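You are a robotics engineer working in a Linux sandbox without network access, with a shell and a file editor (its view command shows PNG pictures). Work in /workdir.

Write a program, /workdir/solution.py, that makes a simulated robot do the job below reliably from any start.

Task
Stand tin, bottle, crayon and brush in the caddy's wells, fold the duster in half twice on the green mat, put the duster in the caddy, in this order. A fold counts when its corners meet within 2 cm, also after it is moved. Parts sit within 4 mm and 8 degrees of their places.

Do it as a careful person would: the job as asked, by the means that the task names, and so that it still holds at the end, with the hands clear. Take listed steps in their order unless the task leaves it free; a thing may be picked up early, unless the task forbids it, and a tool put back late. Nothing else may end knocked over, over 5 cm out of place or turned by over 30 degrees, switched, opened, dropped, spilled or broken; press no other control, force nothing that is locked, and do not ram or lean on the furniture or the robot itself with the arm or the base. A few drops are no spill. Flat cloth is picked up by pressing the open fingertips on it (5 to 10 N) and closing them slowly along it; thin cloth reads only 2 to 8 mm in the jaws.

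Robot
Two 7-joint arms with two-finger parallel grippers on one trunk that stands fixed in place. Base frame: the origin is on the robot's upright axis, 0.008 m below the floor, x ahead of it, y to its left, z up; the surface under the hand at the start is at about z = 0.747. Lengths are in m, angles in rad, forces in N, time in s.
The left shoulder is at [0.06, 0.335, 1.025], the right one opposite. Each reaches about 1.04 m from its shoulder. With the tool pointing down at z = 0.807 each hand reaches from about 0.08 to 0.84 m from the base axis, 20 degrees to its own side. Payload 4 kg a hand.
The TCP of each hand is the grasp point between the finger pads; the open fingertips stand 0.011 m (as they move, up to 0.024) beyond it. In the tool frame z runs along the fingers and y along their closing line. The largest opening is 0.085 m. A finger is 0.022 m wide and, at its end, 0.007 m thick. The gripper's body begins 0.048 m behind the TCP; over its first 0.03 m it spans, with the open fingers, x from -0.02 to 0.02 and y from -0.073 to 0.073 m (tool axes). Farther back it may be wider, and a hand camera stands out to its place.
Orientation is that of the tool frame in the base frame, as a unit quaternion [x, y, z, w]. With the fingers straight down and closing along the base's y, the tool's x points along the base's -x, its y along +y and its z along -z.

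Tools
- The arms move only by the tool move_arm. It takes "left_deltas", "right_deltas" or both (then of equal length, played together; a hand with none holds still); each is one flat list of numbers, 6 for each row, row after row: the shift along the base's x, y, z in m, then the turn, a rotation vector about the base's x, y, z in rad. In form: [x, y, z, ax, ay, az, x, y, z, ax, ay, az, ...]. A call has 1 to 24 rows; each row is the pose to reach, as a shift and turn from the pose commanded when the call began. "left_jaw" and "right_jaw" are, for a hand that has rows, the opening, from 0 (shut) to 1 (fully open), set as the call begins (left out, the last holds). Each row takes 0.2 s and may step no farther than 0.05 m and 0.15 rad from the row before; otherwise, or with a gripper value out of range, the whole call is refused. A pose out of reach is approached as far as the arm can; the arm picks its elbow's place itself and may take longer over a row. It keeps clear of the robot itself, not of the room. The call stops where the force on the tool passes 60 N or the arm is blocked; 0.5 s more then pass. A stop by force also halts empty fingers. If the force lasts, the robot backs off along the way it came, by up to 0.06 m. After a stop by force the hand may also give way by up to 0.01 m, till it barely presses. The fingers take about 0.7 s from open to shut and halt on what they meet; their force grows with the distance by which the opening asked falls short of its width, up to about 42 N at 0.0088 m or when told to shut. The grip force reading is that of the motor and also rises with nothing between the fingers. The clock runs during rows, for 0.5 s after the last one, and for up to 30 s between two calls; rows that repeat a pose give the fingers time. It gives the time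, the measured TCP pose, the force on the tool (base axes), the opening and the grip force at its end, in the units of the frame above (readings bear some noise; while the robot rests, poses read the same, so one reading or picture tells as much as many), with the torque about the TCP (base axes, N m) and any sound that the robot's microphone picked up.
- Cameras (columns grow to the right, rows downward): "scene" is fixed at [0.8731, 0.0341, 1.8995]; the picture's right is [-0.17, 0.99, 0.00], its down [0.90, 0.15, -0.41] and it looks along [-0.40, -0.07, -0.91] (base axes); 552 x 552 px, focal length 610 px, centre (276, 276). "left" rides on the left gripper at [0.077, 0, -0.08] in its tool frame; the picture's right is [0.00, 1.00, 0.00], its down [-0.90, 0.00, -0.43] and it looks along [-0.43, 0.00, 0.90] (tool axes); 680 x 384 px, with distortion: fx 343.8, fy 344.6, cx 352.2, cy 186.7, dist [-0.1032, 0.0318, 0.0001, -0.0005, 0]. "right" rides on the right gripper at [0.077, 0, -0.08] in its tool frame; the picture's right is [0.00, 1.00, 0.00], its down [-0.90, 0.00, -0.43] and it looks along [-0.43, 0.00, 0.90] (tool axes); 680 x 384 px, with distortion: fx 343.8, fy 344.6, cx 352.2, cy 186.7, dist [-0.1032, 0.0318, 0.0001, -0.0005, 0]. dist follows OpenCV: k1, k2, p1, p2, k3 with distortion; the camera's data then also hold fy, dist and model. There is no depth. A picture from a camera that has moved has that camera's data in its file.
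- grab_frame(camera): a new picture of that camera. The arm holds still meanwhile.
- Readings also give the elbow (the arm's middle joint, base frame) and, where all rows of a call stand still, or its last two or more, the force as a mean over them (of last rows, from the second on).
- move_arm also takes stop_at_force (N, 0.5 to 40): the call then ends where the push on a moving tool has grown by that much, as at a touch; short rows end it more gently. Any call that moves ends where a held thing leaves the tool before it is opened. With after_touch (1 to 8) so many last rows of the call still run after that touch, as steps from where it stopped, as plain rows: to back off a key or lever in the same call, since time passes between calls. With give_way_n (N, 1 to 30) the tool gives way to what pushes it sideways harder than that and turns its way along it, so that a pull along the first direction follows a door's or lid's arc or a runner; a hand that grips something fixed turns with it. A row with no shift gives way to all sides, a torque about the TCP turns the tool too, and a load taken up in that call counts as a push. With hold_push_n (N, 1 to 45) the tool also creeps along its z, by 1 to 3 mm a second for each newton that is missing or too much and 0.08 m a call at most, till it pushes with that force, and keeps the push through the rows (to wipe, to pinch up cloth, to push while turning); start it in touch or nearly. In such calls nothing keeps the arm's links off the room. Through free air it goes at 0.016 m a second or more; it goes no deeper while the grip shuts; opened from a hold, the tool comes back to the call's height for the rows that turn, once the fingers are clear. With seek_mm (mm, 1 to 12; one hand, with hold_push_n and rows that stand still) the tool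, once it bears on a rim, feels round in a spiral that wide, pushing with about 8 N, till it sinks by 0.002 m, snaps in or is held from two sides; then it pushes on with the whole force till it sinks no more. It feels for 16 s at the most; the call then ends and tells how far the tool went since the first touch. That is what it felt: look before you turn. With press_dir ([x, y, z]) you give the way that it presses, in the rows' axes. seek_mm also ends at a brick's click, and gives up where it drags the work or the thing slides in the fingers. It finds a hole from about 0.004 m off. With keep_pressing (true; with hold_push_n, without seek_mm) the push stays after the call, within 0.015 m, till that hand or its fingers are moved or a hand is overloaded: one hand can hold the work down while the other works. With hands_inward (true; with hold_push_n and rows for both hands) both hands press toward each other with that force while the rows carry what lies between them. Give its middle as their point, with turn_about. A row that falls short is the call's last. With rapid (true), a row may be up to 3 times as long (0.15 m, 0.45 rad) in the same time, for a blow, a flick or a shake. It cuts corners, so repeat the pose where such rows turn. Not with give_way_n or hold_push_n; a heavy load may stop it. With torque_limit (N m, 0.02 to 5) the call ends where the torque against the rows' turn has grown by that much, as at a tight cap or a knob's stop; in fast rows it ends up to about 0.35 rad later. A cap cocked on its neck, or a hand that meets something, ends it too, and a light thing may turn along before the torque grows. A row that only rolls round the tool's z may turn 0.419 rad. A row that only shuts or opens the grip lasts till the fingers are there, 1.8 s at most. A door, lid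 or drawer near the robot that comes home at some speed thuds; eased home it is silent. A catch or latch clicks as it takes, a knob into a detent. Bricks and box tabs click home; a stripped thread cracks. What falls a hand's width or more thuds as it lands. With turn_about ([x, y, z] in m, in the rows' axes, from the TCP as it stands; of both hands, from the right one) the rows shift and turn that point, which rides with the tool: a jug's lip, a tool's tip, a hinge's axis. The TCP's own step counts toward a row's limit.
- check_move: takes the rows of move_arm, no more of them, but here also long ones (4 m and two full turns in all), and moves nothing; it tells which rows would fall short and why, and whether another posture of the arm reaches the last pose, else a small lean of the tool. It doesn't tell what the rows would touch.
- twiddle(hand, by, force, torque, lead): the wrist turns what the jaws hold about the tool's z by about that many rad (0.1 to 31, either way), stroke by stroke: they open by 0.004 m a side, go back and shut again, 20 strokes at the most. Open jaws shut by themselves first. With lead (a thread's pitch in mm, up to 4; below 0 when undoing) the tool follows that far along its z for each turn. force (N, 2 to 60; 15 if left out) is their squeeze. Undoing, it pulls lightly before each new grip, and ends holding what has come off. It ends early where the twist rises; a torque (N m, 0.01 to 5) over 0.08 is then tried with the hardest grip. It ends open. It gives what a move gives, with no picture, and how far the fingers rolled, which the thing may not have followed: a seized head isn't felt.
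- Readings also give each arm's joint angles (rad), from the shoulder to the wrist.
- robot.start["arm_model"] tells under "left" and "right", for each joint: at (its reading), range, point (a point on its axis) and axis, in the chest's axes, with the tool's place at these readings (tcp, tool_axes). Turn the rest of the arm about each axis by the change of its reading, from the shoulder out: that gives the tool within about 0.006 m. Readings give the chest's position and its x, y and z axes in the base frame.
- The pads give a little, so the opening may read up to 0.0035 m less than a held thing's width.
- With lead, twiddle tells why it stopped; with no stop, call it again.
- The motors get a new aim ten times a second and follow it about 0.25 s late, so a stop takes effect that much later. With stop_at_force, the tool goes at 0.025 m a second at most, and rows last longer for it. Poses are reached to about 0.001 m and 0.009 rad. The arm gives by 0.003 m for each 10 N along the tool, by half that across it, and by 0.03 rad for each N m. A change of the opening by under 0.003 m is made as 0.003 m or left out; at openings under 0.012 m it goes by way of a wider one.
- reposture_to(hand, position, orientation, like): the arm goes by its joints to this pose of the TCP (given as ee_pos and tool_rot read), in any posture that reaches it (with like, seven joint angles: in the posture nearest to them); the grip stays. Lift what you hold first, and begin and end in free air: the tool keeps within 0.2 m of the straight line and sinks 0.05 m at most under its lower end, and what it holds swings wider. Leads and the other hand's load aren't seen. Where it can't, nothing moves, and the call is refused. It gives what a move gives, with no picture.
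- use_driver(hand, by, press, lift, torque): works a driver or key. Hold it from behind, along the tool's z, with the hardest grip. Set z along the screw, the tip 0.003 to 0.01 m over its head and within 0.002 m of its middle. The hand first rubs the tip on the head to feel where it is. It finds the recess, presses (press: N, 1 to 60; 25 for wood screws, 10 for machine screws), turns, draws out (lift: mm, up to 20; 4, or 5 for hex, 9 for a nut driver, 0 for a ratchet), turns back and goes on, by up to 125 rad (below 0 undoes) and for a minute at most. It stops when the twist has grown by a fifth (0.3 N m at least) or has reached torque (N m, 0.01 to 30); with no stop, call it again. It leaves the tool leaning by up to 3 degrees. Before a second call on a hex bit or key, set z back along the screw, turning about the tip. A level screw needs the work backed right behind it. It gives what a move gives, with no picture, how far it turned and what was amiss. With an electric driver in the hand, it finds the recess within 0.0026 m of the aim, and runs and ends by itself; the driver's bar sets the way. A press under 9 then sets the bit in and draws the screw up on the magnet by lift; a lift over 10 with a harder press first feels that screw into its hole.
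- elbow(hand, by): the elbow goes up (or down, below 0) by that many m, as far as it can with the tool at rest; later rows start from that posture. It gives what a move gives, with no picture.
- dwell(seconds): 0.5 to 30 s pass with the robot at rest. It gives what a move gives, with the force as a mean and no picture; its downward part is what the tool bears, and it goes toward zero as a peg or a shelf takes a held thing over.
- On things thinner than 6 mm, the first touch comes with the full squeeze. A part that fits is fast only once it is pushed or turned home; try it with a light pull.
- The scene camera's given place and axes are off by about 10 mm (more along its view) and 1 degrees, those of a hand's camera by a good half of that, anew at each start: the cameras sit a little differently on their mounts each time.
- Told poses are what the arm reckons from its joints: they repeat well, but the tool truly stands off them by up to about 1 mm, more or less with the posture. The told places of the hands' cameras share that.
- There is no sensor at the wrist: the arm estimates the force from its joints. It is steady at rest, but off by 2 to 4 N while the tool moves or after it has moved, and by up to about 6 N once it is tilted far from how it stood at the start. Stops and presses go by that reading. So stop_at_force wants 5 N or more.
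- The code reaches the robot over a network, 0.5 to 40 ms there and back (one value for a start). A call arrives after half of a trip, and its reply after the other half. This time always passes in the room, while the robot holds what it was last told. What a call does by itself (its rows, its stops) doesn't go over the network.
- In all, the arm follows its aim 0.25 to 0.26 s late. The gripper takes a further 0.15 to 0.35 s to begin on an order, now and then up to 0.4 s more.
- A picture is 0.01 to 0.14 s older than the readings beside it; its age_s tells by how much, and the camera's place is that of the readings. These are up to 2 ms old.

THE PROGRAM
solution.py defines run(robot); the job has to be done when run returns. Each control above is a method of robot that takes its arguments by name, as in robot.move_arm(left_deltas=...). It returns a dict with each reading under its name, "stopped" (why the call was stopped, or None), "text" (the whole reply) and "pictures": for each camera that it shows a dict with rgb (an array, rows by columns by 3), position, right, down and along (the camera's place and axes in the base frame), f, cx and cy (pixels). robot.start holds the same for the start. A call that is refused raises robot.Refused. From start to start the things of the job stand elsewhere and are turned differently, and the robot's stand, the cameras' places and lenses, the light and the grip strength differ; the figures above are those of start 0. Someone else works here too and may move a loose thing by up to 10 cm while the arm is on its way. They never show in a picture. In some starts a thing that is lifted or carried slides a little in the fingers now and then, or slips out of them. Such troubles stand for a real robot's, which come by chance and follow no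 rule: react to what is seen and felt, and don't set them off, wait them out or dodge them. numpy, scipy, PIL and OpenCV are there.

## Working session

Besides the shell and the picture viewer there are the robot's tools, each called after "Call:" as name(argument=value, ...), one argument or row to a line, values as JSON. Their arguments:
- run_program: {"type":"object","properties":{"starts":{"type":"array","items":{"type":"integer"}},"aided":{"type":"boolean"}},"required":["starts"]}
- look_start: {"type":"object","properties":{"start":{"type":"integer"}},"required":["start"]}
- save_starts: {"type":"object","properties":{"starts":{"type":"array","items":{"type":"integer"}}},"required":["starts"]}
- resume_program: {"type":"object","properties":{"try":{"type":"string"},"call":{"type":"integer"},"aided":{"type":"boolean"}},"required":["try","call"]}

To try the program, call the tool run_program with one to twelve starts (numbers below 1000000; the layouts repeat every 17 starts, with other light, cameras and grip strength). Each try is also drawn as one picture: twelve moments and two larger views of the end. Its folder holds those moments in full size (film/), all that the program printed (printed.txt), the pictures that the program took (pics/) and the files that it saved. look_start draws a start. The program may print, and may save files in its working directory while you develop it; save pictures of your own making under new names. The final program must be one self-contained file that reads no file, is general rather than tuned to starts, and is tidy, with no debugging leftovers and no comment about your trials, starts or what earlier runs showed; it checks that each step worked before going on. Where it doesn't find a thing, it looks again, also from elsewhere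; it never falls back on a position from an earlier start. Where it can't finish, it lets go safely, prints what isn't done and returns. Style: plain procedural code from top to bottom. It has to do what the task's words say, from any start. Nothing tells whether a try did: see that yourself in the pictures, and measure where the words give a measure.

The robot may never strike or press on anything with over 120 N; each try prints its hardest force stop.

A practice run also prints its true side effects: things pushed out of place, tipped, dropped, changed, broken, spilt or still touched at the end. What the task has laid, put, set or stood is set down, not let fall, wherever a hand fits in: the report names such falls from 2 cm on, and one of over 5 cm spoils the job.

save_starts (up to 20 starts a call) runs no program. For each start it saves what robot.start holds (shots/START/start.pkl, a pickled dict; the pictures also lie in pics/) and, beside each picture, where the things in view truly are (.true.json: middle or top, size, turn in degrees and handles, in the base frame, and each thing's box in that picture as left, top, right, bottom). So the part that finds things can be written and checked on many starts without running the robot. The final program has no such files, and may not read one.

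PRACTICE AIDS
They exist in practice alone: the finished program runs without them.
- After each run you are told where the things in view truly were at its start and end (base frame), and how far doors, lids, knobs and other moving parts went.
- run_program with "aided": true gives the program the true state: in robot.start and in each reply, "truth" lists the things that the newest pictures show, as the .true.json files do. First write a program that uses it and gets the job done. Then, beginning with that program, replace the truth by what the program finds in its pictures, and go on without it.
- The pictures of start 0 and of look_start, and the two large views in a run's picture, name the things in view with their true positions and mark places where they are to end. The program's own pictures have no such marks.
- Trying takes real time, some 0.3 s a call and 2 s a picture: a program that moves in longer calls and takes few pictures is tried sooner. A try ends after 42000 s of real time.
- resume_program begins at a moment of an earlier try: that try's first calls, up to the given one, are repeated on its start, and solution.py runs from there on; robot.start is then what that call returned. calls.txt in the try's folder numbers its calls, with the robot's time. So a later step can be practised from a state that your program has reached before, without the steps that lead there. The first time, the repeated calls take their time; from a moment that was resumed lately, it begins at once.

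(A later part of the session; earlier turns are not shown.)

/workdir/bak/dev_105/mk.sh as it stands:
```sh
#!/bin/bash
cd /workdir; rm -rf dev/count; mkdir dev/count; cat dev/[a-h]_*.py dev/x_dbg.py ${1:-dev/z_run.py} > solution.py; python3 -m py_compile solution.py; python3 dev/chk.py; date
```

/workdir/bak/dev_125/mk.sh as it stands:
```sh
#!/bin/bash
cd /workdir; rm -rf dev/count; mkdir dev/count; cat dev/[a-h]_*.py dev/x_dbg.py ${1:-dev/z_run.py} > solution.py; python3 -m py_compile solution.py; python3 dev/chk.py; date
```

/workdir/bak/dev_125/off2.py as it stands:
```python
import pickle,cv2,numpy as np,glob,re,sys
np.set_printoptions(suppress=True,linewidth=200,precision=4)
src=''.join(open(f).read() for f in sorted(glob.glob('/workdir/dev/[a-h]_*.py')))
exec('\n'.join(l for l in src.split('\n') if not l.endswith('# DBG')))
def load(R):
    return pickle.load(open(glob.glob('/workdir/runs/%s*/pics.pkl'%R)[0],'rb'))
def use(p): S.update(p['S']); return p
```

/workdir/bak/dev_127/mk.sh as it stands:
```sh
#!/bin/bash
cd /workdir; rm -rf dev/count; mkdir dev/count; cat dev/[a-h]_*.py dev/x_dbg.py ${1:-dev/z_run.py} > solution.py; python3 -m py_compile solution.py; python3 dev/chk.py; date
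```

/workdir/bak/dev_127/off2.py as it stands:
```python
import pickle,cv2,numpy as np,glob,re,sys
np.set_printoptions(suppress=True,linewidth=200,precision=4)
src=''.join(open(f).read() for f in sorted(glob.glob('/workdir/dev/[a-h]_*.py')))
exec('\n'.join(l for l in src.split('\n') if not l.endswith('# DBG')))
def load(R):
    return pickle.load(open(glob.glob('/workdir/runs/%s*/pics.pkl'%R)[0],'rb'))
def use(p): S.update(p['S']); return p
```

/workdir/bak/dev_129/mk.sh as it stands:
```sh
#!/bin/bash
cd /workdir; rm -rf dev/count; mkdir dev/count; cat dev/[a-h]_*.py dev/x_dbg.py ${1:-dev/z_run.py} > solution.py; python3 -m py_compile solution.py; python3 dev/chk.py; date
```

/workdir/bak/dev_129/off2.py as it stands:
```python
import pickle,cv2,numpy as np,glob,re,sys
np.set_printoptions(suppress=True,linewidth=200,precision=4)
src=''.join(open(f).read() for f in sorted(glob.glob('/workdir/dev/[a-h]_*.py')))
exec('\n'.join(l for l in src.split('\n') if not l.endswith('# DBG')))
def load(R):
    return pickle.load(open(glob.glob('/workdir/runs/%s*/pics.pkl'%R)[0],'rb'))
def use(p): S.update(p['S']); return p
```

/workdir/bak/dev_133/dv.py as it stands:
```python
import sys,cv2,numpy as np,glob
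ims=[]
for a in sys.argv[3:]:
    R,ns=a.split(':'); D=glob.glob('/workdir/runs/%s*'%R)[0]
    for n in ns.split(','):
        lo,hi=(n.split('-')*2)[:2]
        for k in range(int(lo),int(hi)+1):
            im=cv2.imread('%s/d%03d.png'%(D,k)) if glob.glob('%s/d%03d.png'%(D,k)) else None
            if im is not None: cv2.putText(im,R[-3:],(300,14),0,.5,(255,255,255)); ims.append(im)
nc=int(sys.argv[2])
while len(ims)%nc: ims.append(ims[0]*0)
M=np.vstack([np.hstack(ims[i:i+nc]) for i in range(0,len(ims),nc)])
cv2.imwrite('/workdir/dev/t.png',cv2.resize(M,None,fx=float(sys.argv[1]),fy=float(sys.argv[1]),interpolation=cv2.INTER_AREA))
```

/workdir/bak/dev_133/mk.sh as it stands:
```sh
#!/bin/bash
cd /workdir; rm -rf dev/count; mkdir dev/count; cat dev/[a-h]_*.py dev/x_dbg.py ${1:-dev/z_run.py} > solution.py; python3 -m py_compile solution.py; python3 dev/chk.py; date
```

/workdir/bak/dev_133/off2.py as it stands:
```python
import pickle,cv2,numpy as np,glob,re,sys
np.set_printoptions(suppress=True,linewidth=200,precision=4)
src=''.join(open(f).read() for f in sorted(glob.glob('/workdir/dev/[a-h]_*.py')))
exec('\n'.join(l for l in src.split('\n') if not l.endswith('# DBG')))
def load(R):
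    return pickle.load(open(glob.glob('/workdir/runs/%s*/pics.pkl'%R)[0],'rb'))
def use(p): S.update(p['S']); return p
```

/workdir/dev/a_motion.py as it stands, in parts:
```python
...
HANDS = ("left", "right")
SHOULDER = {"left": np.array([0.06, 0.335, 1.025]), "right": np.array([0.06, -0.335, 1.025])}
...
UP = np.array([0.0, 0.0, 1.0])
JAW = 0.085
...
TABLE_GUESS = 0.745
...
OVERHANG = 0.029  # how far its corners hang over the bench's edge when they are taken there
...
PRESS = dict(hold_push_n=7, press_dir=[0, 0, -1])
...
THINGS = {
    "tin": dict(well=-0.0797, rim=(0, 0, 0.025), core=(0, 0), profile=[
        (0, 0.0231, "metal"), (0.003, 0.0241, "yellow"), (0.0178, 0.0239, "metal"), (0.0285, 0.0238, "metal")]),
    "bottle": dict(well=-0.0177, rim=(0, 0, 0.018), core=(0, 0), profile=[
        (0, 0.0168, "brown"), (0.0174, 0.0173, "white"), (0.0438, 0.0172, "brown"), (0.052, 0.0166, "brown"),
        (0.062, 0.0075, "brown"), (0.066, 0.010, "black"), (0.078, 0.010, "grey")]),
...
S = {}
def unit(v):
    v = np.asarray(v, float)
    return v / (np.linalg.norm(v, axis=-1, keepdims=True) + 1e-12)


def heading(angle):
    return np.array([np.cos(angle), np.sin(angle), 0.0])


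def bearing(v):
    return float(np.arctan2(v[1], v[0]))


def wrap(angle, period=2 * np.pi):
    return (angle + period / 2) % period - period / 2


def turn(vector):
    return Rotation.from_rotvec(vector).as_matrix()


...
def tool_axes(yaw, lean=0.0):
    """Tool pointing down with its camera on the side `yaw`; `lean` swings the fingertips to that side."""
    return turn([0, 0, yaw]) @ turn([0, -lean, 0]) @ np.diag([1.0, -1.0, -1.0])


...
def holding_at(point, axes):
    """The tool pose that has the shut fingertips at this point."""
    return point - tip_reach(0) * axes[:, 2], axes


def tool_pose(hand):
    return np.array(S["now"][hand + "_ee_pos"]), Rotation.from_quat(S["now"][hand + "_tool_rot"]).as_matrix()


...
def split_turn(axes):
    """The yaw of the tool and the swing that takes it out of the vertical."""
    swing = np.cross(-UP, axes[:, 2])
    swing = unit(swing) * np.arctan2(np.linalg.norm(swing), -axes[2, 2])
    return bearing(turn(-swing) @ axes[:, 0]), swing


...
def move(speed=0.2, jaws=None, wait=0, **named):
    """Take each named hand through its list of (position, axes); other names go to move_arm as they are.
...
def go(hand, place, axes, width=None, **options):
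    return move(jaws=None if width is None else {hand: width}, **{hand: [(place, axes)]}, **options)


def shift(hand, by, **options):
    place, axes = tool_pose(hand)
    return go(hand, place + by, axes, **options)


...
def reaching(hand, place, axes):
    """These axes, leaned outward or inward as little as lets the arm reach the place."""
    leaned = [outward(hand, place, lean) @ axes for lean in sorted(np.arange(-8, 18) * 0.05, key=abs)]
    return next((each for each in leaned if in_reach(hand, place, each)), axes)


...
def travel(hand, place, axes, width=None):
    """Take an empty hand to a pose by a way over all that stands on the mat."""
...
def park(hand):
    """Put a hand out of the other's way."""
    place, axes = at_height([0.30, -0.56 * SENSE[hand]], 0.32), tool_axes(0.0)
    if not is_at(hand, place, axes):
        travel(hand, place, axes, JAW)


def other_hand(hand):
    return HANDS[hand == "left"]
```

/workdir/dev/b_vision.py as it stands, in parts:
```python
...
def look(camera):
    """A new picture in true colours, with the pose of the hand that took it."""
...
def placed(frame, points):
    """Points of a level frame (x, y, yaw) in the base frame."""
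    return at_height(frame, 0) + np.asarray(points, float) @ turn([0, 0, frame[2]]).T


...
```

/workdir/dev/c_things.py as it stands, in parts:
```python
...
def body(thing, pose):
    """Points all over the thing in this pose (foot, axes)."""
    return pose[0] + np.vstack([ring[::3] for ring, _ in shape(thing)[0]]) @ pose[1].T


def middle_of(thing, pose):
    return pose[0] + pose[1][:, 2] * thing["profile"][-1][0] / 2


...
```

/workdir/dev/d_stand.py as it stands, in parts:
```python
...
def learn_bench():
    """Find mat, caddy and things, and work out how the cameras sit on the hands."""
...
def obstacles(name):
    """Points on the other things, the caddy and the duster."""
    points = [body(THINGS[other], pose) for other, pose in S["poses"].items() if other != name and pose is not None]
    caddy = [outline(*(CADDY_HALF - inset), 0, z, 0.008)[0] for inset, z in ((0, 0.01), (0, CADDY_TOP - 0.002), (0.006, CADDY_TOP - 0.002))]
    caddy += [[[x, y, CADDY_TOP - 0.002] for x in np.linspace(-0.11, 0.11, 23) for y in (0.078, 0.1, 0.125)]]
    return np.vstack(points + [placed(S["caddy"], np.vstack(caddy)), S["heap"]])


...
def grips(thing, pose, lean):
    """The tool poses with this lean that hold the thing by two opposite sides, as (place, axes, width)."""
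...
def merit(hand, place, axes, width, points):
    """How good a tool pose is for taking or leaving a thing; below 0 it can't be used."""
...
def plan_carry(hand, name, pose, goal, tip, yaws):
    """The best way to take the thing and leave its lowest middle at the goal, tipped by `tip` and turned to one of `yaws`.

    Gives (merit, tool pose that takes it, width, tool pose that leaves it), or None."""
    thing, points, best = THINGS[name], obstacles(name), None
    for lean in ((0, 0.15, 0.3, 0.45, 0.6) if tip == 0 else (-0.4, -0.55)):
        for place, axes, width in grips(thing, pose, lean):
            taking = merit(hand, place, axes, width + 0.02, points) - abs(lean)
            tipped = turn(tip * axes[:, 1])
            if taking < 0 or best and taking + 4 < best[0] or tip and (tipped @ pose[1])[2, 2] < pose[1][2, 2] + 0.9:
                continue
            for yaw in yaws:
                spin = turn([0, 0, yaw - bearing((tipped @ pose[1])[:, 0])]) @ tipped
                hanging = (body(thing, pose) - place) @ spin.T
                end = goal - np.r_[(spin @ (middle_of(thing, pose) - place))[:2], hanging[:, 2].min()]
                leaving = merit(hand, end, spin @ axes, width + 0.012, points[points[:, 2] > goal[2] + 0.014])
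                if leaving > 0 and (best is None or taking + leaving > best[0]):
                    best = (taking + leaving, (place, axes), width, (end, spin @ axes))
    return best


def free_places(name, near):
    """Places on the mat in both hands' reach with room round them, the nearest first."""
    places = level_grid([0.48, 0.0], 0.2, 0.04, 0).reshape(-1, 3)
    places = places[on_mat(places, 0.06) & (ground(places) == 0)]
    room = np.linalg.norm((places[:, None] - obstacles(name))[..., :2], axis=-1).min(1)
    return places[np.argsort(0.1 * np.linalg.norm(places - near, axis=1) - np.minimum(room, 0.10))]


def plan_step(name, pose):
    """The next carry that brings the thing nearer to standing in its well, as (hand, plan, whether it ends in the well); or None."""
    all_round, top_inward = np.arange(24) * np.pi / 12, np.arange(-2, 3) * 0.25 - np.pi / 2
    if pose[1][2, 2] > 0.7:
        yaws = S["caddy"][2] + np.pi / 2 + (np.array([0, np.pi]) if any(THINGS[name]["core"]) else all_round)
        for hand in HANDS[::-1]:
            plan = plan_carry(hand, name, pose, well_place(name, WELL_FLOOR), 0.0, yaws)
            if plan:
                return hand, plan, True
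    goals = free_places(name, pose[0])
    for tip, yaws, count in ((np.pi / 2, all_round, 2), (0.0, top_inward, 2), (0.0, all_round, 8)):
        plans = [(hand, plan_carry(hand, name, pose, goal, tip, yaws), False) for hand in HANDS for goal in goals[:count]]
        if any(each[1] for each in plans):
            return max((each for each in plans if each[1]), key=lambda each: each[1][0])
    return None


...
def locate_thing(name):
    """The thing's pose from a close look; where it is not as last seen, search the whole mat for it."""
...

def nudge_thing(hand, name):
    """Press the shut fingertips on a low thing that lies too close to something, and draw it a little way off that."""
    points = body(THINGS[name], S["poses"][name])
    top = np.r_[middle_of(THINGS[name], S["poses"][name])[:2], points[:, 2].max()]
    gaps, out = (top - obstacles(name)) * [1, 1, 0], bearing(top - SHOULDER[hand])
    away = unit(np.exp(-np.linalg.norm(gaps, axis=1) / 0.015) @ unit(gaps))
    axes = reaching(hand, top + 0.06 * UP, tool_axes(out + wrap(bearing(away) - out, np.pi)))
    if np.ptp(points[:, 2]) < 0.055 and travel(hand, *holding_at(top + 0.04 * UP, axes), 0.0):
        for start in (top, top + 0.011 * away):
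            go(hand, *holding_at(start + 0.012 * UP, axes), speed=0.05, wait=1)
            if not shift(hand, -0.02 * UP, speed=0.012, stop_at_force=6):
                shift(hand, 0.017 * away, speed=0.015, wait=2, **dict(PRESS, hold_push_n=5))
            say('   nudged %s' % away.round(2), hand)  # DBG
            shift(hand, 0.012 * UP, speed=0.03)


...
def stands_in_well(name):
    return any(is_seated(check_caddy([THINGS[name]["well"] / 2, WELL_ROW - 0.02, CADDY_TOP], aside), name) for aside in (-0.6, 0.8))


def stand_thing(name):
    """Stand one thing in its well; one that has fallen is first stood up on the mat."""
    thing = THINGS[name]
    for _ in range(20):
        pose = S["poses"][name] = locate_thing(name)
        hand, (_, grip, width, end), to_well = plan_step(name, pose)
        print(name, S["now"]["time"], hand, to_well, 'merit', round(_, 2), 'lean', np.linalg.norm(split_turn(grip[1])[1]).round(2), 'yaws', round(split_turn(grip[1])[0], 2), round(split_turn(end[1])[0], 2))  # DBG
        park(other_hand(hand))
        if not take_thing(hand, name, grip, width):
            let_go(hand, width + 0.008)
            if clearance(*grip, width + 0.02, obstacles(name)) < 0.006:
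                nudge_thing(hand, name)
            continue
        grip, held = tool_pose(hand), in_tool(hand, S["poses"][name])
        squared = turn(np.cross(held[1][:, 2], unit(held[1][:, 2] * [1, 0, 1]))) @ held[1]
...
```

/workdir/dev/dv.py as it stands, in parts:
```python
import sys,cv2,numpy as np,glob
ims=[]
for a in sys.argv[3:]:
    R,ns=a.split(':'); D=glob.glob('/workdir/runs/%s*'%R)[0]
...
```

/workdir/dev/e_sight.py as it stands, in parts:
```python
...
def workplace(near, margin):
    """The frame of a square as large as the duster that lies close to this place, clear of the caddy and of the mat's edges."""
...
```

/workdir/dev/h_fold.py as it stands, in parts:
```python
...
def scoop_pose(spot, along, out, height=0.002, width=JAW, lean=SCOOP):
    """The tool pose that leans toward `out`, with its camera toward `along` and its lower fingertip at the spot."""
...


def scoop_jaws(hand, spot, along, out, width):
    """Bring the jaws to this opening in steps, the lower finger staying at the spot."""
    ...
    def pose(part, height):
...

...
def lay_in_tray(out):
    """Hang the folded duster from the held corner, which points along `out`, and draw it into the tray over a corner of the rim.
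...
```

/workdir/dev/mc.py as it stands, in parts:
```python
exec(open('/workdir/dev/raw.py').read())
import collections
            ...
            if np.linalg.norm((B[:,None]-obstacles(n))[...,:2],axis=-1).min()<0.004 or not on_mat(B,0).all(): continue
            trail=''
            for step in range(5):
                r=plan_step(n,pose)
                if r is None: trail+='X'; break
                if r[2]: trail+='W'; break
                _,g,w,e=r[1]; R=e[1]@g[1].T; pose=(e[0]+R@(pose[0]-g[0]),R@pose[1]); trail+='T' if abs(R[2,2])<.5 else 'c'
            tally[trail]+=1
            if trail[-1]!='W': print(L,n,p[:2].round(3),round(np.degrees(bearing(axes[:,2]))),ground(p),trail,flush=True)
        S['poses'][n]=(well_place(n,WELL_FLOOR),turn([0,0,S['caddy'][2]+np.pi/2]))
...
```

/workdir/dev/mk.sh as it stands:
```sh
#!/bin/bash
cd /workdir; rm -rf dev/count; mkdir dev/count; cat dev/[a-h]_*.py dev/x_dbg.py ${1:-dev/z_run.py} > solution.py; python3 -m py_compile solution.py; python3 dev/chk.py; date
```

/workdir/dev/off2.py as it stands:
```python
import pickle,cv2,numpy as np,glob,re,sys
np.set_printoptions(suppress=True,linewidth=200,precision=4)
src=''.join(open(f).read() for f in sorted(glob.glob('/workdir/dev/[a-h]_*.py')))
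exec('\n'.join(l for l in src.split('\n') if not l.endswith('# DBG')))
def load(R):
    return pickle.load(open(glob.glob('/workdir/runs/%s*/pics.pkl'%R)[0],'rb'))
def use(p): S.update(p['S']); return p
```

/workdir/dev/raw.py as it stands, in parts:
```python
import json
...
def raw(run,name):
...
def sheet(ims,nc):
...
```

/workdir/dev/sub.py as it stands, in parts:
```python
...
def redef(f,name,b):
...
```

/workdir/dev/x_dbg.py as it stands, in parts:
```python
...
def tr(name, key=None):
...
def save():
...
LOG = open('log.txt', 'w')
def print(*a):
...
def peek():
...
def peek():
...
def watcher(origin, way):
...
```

```bash
cd /workdir && cat > /tmp/p.py <<'EOF'
import sys; sys.path.insert(0,'/workdir/dev'); from sub import *
sub('d_stand.py','''    goals = free_places(name, pose[0])
    for tip, yaws, count in ((np.pi / 2, all_round, 2), (0.0, top_inward, 2), (0.0, all_round, 8)):
        plans = [(hand, plan_carry(hand, name, pose, goal, tip, yaws), False) for hand in HANDS for goal in goals[:count]]
        if any(each[1] for each in plans):
            return max((each for each in plans if each[1]), key=lambda each: each[1][0])
    return None
''','''    places = free_places(name, pose[0])
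    for tip, yaws in ((np.pi / 2, all_round), (0.0, top_inward), (0.0, all_round)):
        for goals in (places[:2], places[2:12]):
            plans = [(hand, plan_carry(hand, name, pose, goal, tip, yaws), False) for hand in HANDS for goal in goals]
            if any(each[1] for each in plans):
                return max((each for each in plans if each[1]), key=lambda each: each[1][0])
    return None
''')
sub('d_stand.py','''            if taking < 0 or best and taking + 4 < best[0] or tip and (tipped @ pose[1])[2, 2] < pose[1][2, 2] + 0.9:
                continue
''','''            up = (tipped @ pose[1])[2]
            righted = up[2] >= pose[1][2, 2] + 0.9 and abs(up[0]) * thing["core"][0] < 0.01
            if taking < 0 or best and taking + 4 < best[0] or tip and not righted:
                continue
''')
redef('d_stand.py','nudge_thing','''
def nudge_thing(name):
    """Press the shut fingertips on a low thing that can't be gripped where it lies, and draw it a little toward free room."""
    points = body(THINGS[name], S["poses"][name])
    top = np.r_[middle_of(THINGS[name], S["poses"][name])[:2], points[:, 2].max()]
    hand = min(HANDS, key=lambda each: np.linalg.norm(top - SHOULDER[each]))
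    gaps, out = (top - obstacles(name)) * [1, 1, 0], bearing(top - SHOULDER[hand])
    away = unit(np.exp(-np.linalg.norm(gaps, axis=1) / 0.015) @ unit(gaps) - 0.5 * heading(out))
    axes = reaching(hand, top + 0.06 * UP, tool_axes(out + wrap(bearing(away) - out, np.pi)))
    park(other_hand(hand))
    if np.ptp(points[:, 2]) < 0.055 and travel(hand, *holding_at(top + 0.04 * UP, axes), 0.0):
        for start in (top, top + 0.011 * away):
            go(hand, *holding_at(start + 0.012 * UP, axes), speed=0.05, wait=1)
            if not shift(hand, -0.02 * UP, speed=0.012, stop_at_force=6):
                shift(hand, 0.017 * away, speed=0.015, wait=2, **dict(PRESS, hold_push_n=5))
            say('   nudged %s' % away.round(2), hand)  # DBG
            shift(hand, 0.012 * UP, speed=0.03)
''')
sub('d_stand.py','nudge_thing(hand, name)','nudge_thing(name)')
sub('d_stand.py','''        hand, (_, grip, width, end), to_well = plan_step(name, pose)
''','''        step = plan_step(name, pose)
        if step is None:
            nudge_thing(name)
            continue
        hand, (_, grip, width, end), to_well = step
''')
EOF
python3 /tmp/p.py; (python3 dev/mc.py 1 > /tmp/a.txt &  python3 dev/mc.py 2 > /tmp/b.txt; wait; cat /tmp/a.txt /tmp/b.txt)
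cat > /tmp/t.py <<'EOF'
exec(open('/workdir/dev/raw.py').read())
S.update(table=0.743,caddy=np.array([0.6,-0.29,0]),mat=np.array([0.655,0.008,np.radians(-3)]),heap=np.zeros((0,3)),poses={})
for name,p in (('in tray, x wall',[0.108-0.017,-0.033,0]),('in tray 25',[0.108-0.025,-0.033,0]),('in tray 35',[0.108-0.035,-0.033,0]),('tray, well wall',[0,0.075-0.017,0]),('well wall 30',[0,0.075-0.03,0]),('outside',[0.114+0.017,0,0]),('outside 40',[0.114+0.04,0,0]),('outside 70',[0.114+0.07,0,0])):
    g=(placed(S['caddy'],p)-obstacles(None))*[1,1,0]; print(name,(np.exp(-np.linalg.norm(g,axis=1)/.015)@unit(g)).round(2))
EOF
python3 /tmp/t.py
```

```text
6 bottle [ 0.558 -0.365] 180 0.005 ccccc
9 tin [ 0.804 -0.026] -90 0.0 X
11 crayon [ 0.903 -0.134] -108 0.0 X
Counter({'TW': 260, 'cTW': 43, 'TTW': 21, 'X': 2, 'ccccc': 1, 'TcW': 1, 'TTcW': 1, 'cTcW': 1})
5 tin [ 0.876 -0.221] -72 0.0 X
6 tin [ 0.776 -0.253] -90 0.0 X
8 brush [ 0.71  -0.124] 72 0.0 Tcccc
Counter({'TW': 215, 'cTW': 49, 'TTW': 27, 'X': 2, 'Tcccc': 1, 'cTTW': 1, 'TcTW': 1, 'TcW': 1, 'cTcW': 1})
in tray, x wall [-3.78  0.01  0.  ]
in tray 25 [-2.66  0.01  0.  ]
in tray 35 [-1.61  0.01  0.  ]
tray, well wall [ 0.   -1.62  0.  ]
well wall 30 [ 0.   -0.85  0.  ]
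outside [ 4.09 -0.02  0.  ]
outside 40 [ 1.38 -0.01  0.  ]
outside 70 [ 0.25 -0.    0.  ]
```

```bash
cd /workdir && cat > /tmp/t.py <<'EOF'
s=open('/workdir/dev/mc.py').read()
s=s.replace("            trail=''\n","            trail=''\n            if (L,n) not in ((6,'bottle'),(8,'brush')): continue\n")
s=s.replace("trail+='T' if abs(R[2,2])<.5 else 'c'","trail+=('T' if abs(R[2,2])<.5 else 'c')+'%s%s z%.2f y%d '%(r[0][0],pose[0].round(3),pose[1][2,2],np.degrees(bearing(pose[1][:,0])))")
s=s.replace("            if trail[-1]!='W': print(","            if trail[-1]!='W': print(free_places(n,pose[0])[:12,:2].round(2).tolist(),[round(merit(h,*g[:2],g[2]+.02,obstacles(n)),1) for h in HANDS for l in (-.4,-.55) for g in grips(th,pose,l)],")
exec(s)
EOF
python3 /tmp/t.py 1; python3 /tmp/t.py 2
```

```text
[[0.6, -0.16], [0.64, -0.2], [0.56, -0.04], [0.6, 0.0], [0.56, 0.0], [0.64, 0.04], [0.6, 0.04], [0.52, 0.0], [0.6, -0.2], [0.56, 0.04], [0.64, 0.08], [0.52, 0.04]] [-1.0, -1.0, -1.0, -1.0, -1.0, -1.0, -1.0, -1.0] 6 bottle [ 0.558 -0.365] 180 0.005 cr[ 0.678 -0.19   0.761] z0.00 y-75 cr[ 0.678 -0.19   0.761] z0.00 y-75 cr[ 0.678 -0.19   0.761] z0.00 y-75 cr[ 0.678 -0.19   0.761] z0.00 y-75 cr[ 0.678 -0.19   0.761] z0.00 y-75 
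Counter({'cr[ 0.678 -0.19   0.761] z0.00 y-75 cr[ 0.678 -0.19   0.761] z0.00 y-75 cr[ 0.678 -0.19   0.761] z0.00 y-75 cr[ 0.678 -0.19   0.761] z0.00 y-75 cr[ 0.678 -0.19   0.761] z0.00 y-75 ': 1, 'cr[0.654 0.008 0.758] z0.00 y-61 Tl[0.64  0.    0.746] z1.00 y-15 W': 1})
[[0.64, 0.0], [0.6, 0.0], [0.64, 0.04], [0.6, 0.04], [0.56, 0.0], [0.56, 0.04], [0.64, 0.08], [0.6, 0.08], [0.56, 0.08], [0.52, 0.0], [0.52, 0.04], [0.64, 0.12]] [-1.0, np.float64(3.1), -1.0, -1.0, -1.0, np.float64(3.9), -1.0, np.float64(3.9)] 8 brush [ 0.71  -0.124] 72 0.0 Tr[0.629 0.011 0.758] z-0.00 y-135 cl[0.626 0.008 0.758] z-0.00 y-118 cl[0.626 0.008 0.758] z-0.00 y-118 cl[0.626 0.008 0.758] z-0.00 y-118 cl[0.626 0.008 0.758] z-0.00 y-118 
Counter({'Tr[ 0.6   -0.16   0.744] z1.00 y15 W': 2, 'Tr[ 0.56  -0.04   0.744] z1.00 y30 W': 1, 'Tr[0.629 0.011 0.758] z-0.00 y-135 cl[0.626 0.008 0.758] z-0.00 y-118 cl[0.626 0.008 0.758] z-0.00 y-118 cl[0.626 0.008 0.758] z-0.00 y-118 cl[0.626 0.008 0.758] z-0.00 y-118 ': 1, 'Tr[0.64  0.    0.746] z1.00 y44 W': 1, 'cr[0.6   0.    0.778] z-1.00 y-118 Tr[0.552 0.014 0.758] z-0.00 y29 Tr[0.56  0.04  0.746] z1.00 y44 W': 1})
```

```bash
cd /workdir && cat > /tmp/p.py <<'EOF'
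import sys; sys.path.insert(0,'/workdir/dev'); from sub import *
sub('d_stand.py','''    all_round, top_inward = np.arange(24) * np.pi / 12, np.arange(-2, 3) * 0.25 - np.pi / 2
''','''    all_round = np.arange(24) * np.pi / 12
    top_inward = [yaw for yaw in np.arange(-2, 3) * 0.25 - np.pi / 2 if abs(yaw - bearing(pose[1][:, 0])) > 0.4]
''')
sub('mc.py',"trail+='T' if abs(R[2,2])<.5 else 'c'","trail+='T' if abs(R[2,2])<.5 else 'c'\n                if pose[1][2,1]<-.5: pose=(pose[0],pose[1]@turn([0,0,np.pi]))")
EOF
python3 /tmp/p.py; (python3 dev/mc.py 1 > /tmp/a.txt &  python3 dev/mc.py 2 > /tmp/b.txt; wait; cat /tmp/a.txt /tmp/b.txt;python3 dev/mc.py 3 > /tmp/a.txt &  python3 dev/mc.py 4 > /tmp/b.txt; wait; cat /tmp/a.txt /tmp/b.txt); cat dev/y22.py dev/y20.py
```

```text
9 tin [ 0.804 -0.026] -90 0.0 X
11 crayon [ 0.903 -0.134] -108 0.0 X
Counter({'TW': 260, 'cTW': 44, 'TTW': 21, 'X': 2, 'TcW': 1, 'TTcW': 1, 'cTcW': 1})
5 tin [ 0.876 -0.221] -72 0.0 X
6 tin [ 0.776 -0.253] -90 0.0 X
Counter({'TW': 215, 'cTW': 49, 'TTW': 27, 'X': 2, 'TcTW': 2, 'cTTW': 1, 'TcW': 1, 'cTcW': 1})
2 bottle [ 0.845 -0.191] 90 0.0 X
Counter({'TW': 234, 'cTW': 45, 'TTW': 23, 'TcW': 3, 'TcTW': 2, 'X': 1, 'ccTW': 1, 'cTcW': 1})
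5 tin [ 0.802 -0.14 ] -72 0.0 X
5 tin [ 0.859 -0.189] -90 0.0 X
6 crayon [ 0.78  -0.194] 90 0.0 X
9 tin [ 0.842 -0.109] 144 0.0 X
11 bottle [ 0.747 -0.178] 108 0.005 X
Counter({'TW': 234, 'cTW': 61, 'TTW': 32, 'X': 5, 'TcW': 3, 'TcTW': 2})


def run(robot):
    resume(robot)
    try:
        stand_thing("bottle" if robot.start["time"] < 230 else "brush")
        print('DONE')
    except Exception:
        import traceback; traceback.print_exc(file=LOG)
    save()


def run(robot):
    resume(robot)
    try:
        centre = at_height(workplace([0.56, 0.19, 0], 0.04), 0)
        print(stow_duster(dict(line=np.array([centre])), -heading(bearing(centre + [0.2, 0, 0]))))
    except Exception:
        import traceback; traceback.print_exc(file=LOG)
    save()
```

```bash
cd /workdir && cat > dev/y23.py <<'EOF'


def fresh(robot):
    S.clear()
    S.update(robot=robot, now=robot.start, table=TABLE_GUESS, poses={}, gains={})
    S["mount"] = {camera: np.zeros(6) for camera in HANDS + ("scene",)}


def run(robot):
    fresh(robot)
    try:
        if robot.start["time"] < 300:
            learn_bench()
            for name in ("tin", "bottle"): stands_in_well(name)
            S["poses"]["crayon"] = locate_thing("crayon")
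            print(tr('crayon'), S["poses"]["crayon"][0])
            nudge_thing("crayon")
            S["poses"]["crayon"] = locate_thing("crayon")
            print(tr('crayon'), S["poses"]["crayon"][0])
            stand_thing("crayon")
            print('DONE')
        else:
            S["gains"] = {c: np.ones(3) for c in S["mount"]}
            look("scene")
            place, axes = tool_pose("right")
            yaw, swing = split_turn(axes)
            along, lean = heading(yaw), np.linalg.norm(swing)
            out = np.cross(UP, along)
            S["table"] = 0.0
            off = place - scoop_pose((OVERHANG + 0.014) * out, along, out, -0.008, lean=lean)[0]
            S["table"] = off[2]
            place = off
            S["caddy"] = np.r_[tr('caddy', 'centre')[:2], np.radians(tr('caddy', 'yaw'))]
            S["mat"] = np.r_[tr('green mat top', 'top')[:2], np.radians(tr('green mat top', 'yaw') - 90)]
            S["work"], S["heap"] = workplace([0.53, 0.12, 0], 0.07), np.zeros((0, 3))
            print(place, out, lean)
            spot = place + 0.004 * out
            depth = min(JAW * np.sin(lean) - 0.009, 0.046)
            under = max(OVERHANG + 0.012 - (depth - 0.006) * np.tan(lean), 0.01)
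            oc = watcher(place, out)
            way = [scoop_pose(place + away * out, along, out, height, lean=lean) for away, height in ((under, -depth), (0.7 * under, -0.012))]
            oc('over', 'right')
            go("right", *way[0], speed=0.025, wait=1, stop_at_force=10)
            oc('under', 'right')
            move(speed=0.025, wait=1, stop_at_force=10, right=[way[1], scoop_pose(spot, along, out)])
            oc('up', 'right')
            scoop_jaws("right", spot, along, out, 0.0)
            oc('shut', 'right')
            lay_in_tray(out)
            peek()
    except Exception:
        import traceback; traceback.print_exc(file=LOG)
    save()
EOF
dev/mk.sh dev/y23.py
```

```text
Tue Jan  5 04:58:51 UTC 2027
```

Call:
resume_program(
  try="134_start235",
  call=88,
  aided=true,
)

```text
start 235: the program ran to its end; ended at 407 s after 133 calls; force stops 0; side effects: none; picture: runs/135_start235/film.png
truly, at the start (base frame, m): caddy middle [0.692, -0.29, 0.756], turned -11.0 degrees; wax tin middle [0.488, -0.149, 0.757], turned -149.0 degrees; oil bottle middle [0.649, -0.07, 0.782], turned -156.0 degrees; filler crayon middle [0.474, 0.109, 0.776], turned 91.0 degrees; buffing brush middle [0.451, 0.057, 0.759], turned -105.0 degrees; duster middle [0.573, 0.192, 0.762], its own corners [[0.699, 0.209, 0.744], [0.6, 0.187, 0.743], [0.451, 0.108, 0.743], [0.581, 0.237, 0.781]], 19% lying open; green mat top [0.655, 0.008, 0.743], turned 87.0 degrees; caddy top [0.686, -0.322, 0.748], turned 169.0 degrees; short divider middle [0.561, -0.503, 0.758], turned -93.0 degrees; short divider middle [0.558, -0.545, 0.758], turned -93.0 degrees; drawer pull middle [0.359, -0.522, 0.764], turned -93.0 degrees; long divider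 middle [0.433, -0.551, 0.758], turned -93.0 degrees
truly, at the end (base frame, m): caddy middle [0.692, -0.29, 0.756], turned -11.0 degrees; wax tin middle [0.636, -0.163, 0.769], turned -160.0 degrees; oil bottle middle [0.696, -0.175, 0.794], turned -180.0 degrees; filler crayon middle [0.748, -0.185, 0.788], turned 154.0 degrees; buffing brush middle [0.451, 0.057, 0.759], turned -105.0 degrees; duster middle [0.573, 0.192, 0.762], its own corners [[0.699, 0.209, 0.744], [0.6, 0.187, 0.743], [0.456, 0.102, 0.743], [0.581, 0.237, 0.781]], 19% lying open; green mat top [0.655, 0.008, 0.743], turned 87.0 degrees; caddy top [0.686, -0.322, 0.748], turned 169.0 degrees; cherry insert middle [0.403, 0.656, 0.78], turned -93.0 degrees; cherry insert middle [0.453, 0.653, 0.78], turned -93.0 degrees; cherry insert middle [0.503, 0.65, 0.78], turned -93.0 degrees; scrap tray middle [0.468, 0.509, 0.754], turned -93.0 degrees; short divider middle [0.561, -0.503, 0.758], turned -93.0 degrees; cherry insert middle [0.553, 0.647, 0.78], turned -93.0 degrees; short divider middle [0.558, -0.545, 0.758], turned -93.0 degrees; shelf unit middle [0.64, 0.634, 0.791], turned -93.0 degrees
```

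Call:
resume_program(
  try="134_start242",
  call=839,
  aided=true,
)

```text
start 242: the program ran to its end; ended at 1661 s after 30 calls; force stops 0; side effects: none; picture: runs/136_start242/film.png
truly, at the start (base frame, m): caddy middle [0.743, -0.21, 0.761], turned 94.0 degrees; wax tin middle [0.628, -0.019, 0.763], turned -160.0 degrees; oil bottle middle [0.593, 0.092, 0.788], turned 9.0 degrees; filler crayon middle [0.527, -0.165, 0.781], turned 31.0 degrees; buffing brush middle [0.426, 0.028, 0.765], turned 114.0 degrees; duster middle [0.47, 0.297, 0.767], its own corners [[0.595, 0.311, 0.752], [0.495, 0.295, 0.749], [0.363, 0.205, 0.749], [0.486, 0.342, 0.749]], 25% lying open; green mat top [0.686, 0.054, 0.748], turned 102.0 degrees; caddy top [0.775, -0.208, 0.753], turned -86.0 degrees; drawer pull middle [0.538, -0.534, 0.769], turned -78.0 degrees; short divider middle [0.728, -0.464, 0.764], turned -78.0 degrees; long divider middle [0.617, -0.543, 0.764], turned -78.0 degrees; short divider middle [0.736, -0.505, 0.764], turned -78.0 degrees; drawer pull middle [0.551, -0.593, 0.769], turned -78.0 degrees; drawer side middle [0.745, -0.547, 0.777], turned -78.0 degrees; scrap tray middle [0.374, 0.489, 0.759], turned -78.0 degrees; drawer side middle [0.755, -0.591, 0.777], turned -78.0 degrees
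truly, at the end (base frame, m): caddy middle [0.743, -0.21, 0.761], turned 94.0 degrees; wax tin middle [0.634, -0.297, 0.775], turned 177.0 degrees; oil bottle middle [0.631, -0.235, 0.8], turned 26.0 degrees; filler crayon middle [0.626, -0.184, 0.793], turned 71.0 degrees; buffing brush middle [0.623, -0.128, 0.777], turned -177.0 degrees; duster middle [0.768, -0.207, 0.756], its own corners [[0.703, -0.289, 0.763], [0.708, -0.291, 0.761], [0.702, -0.284, 0.765], [0.716, -0.268, 0.756]], 26% lying open; green mat top [0.686, 0.054, 0.748], turned 102.0 degrees; caddy top [0.775, -0.208, 0.753], turned -86.0 degrees; drawer side middle [0.745, -0.547, 0.777], turned -78.0 degrees; long divider middle [0.617, -0.543, 0.764], turned -78.0 degrees; cherry insert middle [0.322, 0.624, 0.786], turned -78.0 degrees; cherry insert middle [0.371, 0.635, 0.786], turned -78.0 degrees; drawer pull middle [0.538, -0.534, 0.769], turned -78.0 degrees; drawer side middle [0.755, -0.591, 0.777], turned -78.0 degrees; cherry insert middle [0.42, 0.645, 0.786], turned -78.0 degrees; scrap tray middle [0.374, 0.489, 0.759], turned -78.0 degrees
```

```bash
cd /workdir; cut -c1-220 runs/135_start235/log.txt; cut -c1-220 runs/136_start242/log.txt; python3 dev/dv.py 1 3 136:2-7
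```

```text
  0 gains left [1. 1. 1.]
  1 gains right [1. 1. 1.]
 10 cal0 [ 0.6921 -0.2898  6.1035] 0.7448
 11 cal [ 0.6924 -0.29    6.1069] 0.7434 [ 0.658  0.005 -0.048] [ 0.659  0.005 -0.057] [0.692, -0.29, 0.756] -11.0 0
 14    seated? tin 0.96 0.77 1.0 [0.5 0.7 0. ] [0.636, -0.163, 0.769] -160.0 0
 15    seated? bottle 0.96 0.51 1.0 [0.7 0.3 0. ] [0.696, -0.175, 0.794] -180.0 0
 16    spot [0.01 0.   0.   0.   0.   0.01 0.   0.01 0.   0.   0.   0.   0.   0.   0.   0.   0.  ] [0.]
 19    spot [0.01 0.01 0.03 0.01 0.01 0.04 0.05 0.02 0.01 0.01 0.   0.03 0.05 0.04 0.04 0.01 0.  ] [0.]
 20    spot [0.01 0.05 0.01 0.01 0.04 0.   0.03 0.05 0.06 0.02 0.01 0.01 0.01 0.   0.01 0.   0.  ] [0.]
 21    spot [0.   0.   0.   0.   0.02 0.   0.   0.   0.01 0.   0.   0.   0.   0.   0.   0.   0.  ] [0.]
 22    spot [0.03 0.01 0.01 0.01 0.01 0.01 0.01 0.01 0.   0.   0.   0.02 0.01 0.01 0.01 0.01 0.01] [0.]
 23    spot [0.1  0.02 0.   0.   0.   0.01 0.01 0.01 0.01 0.   0.   0.   0.01 0.01 0.   0.   0.  ] [0.]
 24    spot [0.   0.   0.01 0.   0.01 0.   0.   0.01 0.   0.   0.   0.01 0.01 0.   0.   0.01 0.  ] [0.]
 27    spot [0.1  0.05 0.03 0.02 0.01 0.01 0.01 0.03 0.04 0.03 0.02 0.01 0.01 0.02 0.03 0.02 0.01] [0.]
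 28    spot [0.01 0.03 0.   0.02 0.01 0.03 0.03 0.06 0.07 0.04 0.01 0.01 0.01 0.01 0.01 0.01 0.01] [0.]
 29    spot [0.   0.01 0.   0.   0.01 0.01 0.   0.01 0.01 0.01 0.01 0.   0.   0.   0.   0.   0.  ] [0.]
 30    spot [0.04 0.96 0.44 0.96 0.44] [ 0.72  -0.02   0.753]
 30 [0.751, -0.012, 0.752] -75.0 90 [ 0.71966957 -0.02029942  0.75254915]
 30    nudged [-0.91 -0.42  0.  ] 311.5 right [0.7338, -0.0198, 0.7867] F [-0.7, 0.0, 5.0] w 0.0 gf 22.9 q [0.3, 1.2, -0.3, 0.8, 0.3, 1.0, -0.1] 
 30    nudged [-0.91 -0.42  0.  ] 318.1 right [0.7239, -0.0239, 0.7865] F [1.5, -0.5, 5.0] w 0.0 gf 22.6 q [0.3, 1.1, -0.3, 0.8, 0.3, 1.0, -0.2] 
 31    spot [0.   0.95 0.35 0.95 0.35] [ 0.691 -0.033  0.753]
 31 [0.723, -0.024, 0.752] -75.0 90 [ 0.6912671  -0.03306684  0.75254915]
 32    spot [0.   0.95 0.48 0.95 0.48] [ 0.691 -0.033  0.753]
 32 crayon 323.9 right False merit 7.7 lean 0.15 yaws 0.27 2.64
 33    take 0.74 [-0.3  0.1  0. ] [-0.1 -0.5  0.5]
 34    take 0.65 [-0.2  0.   0. ] [-0.3 -0.5  0.5]
 35    in hand 0.95 1 [-0.6  0.6  0.4] [ 0.1 -0.2 -0.6]
 36    spot [0.06 0.81 0.4  0.81 0.4 ] [ 0.668 -0.015  0.753]
 36 crayon 352.3 right False merit 7.37 lean 0.4 yaws 2.65 -0.79
 37    take 0.73 [0.5 0.  0. ] [-0.8  0.5  0.5]
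 38    take 0.62 [0.8 0.1 0. ] [0.1 0.6 0.5]
 39    in hand 0.9 8 [ 0.7  0.6 -0.8] [-0.1  0.3 -0.3]
 40    spot [0.79] [ 0.64  -0.001  0.743]
 40 crayon 384.1 right True merit 7.85 lean 0.15 yaws 0.52 0.04
 41    take 0.72 [-0.3 -0.1  0. ] [-1.5 -0.6  0.4]
 42    take 0.64 [-0.3 -0.1  0. ] [-1.8 -0.7  0.4]
 43    in hand 0.88 8 [ 0.4  0.1 -0.7] [0.  0.1 0. ]
 44    caddy 0.79 [-0.1 -0.5 -0. ]
 44    in hand 0.84 8 [ 0.2  0.3 -1.1] [-0.2 -0.2 -0. ]
 44    held err [-0.9 -0.1  0.9] tilt 0.7 1
 44    lowered 0.0121
 45    seated? crayon 0.95 0.3 1.0 [ 0.3 -0.1 -0. ] [0.748, -0.185, 0.788] 154.0 0
 45 DONE
  1 [0.31511629 0.12865491 0.74871981] [-0.97839527 -0.20674306  0.        ] 0.7423831706930497
  2    over [[31, -5, 2], [30, 0, -5], [29, -5, 13], [15, -9, -1]] [0.0849, 0.0851]
  3    under [[31, -5, 2], [30, 0, -5], [29, -5, 13], [15, -9, -1]] [0.0849, 0.0851]
  4    up [[20, -2, 29], [20, 2, 27], [22, -5, 30], [6, -5, 13]] [0.0849, 0.0851]
  5    shut [[22, -2, 29], [20, 3, 25], [22, -6, 31], [8, -5, 13]] [0.0849, 0.0032]
  6 FAN [[-15, 12, 332], [-14, 6, 330], [-15, 17, 332], [-3, 8, 316]]
  7 LAID 0.0032 gaps [6, 21, 11, 21, 5, 18] z [45. 41. 46. 26.]
  8   peek [0.0849, 0.0161] gaps [5, 23, 10, 25, 5, 24] z [14. 12. 16.  7.]
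```

View /workdir/dev/t.png

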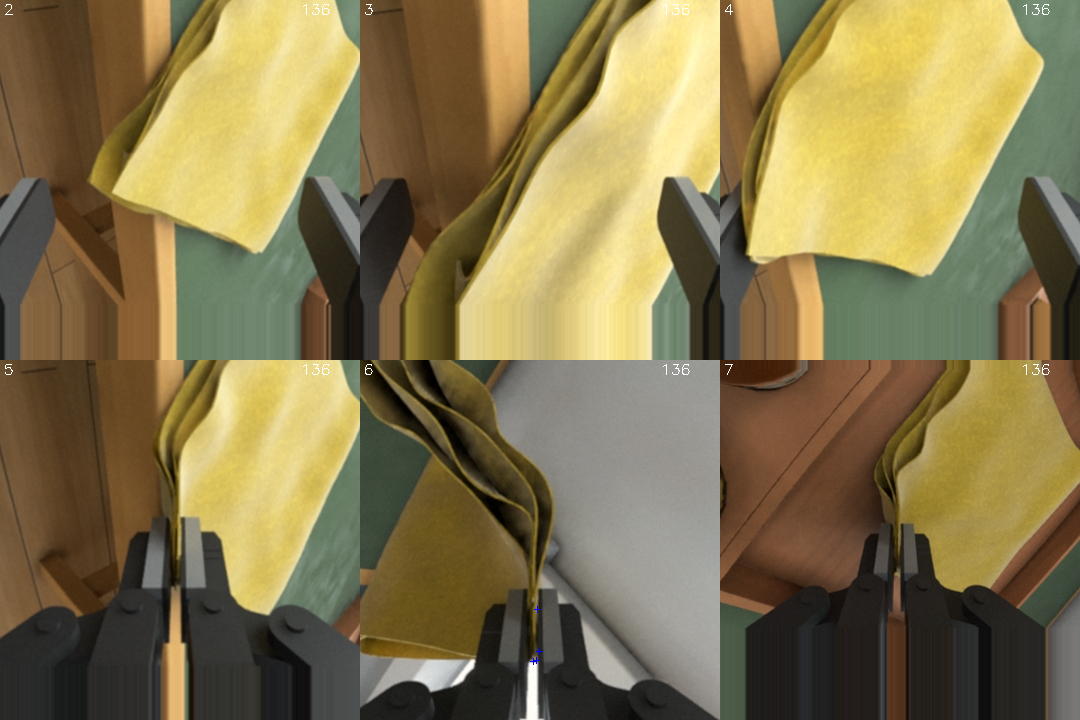

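```bash
cd /workdir && cat > /tmp/t.py <<'EOF'
exec(open('/workdir/dev/raw.py').read())
sheet([raw('134_start242',n)['rgb'] for n in ('803','821','830','839','841','857')],2)
EOF
python3 /tmp/t.py
```

```text
(no output)
```

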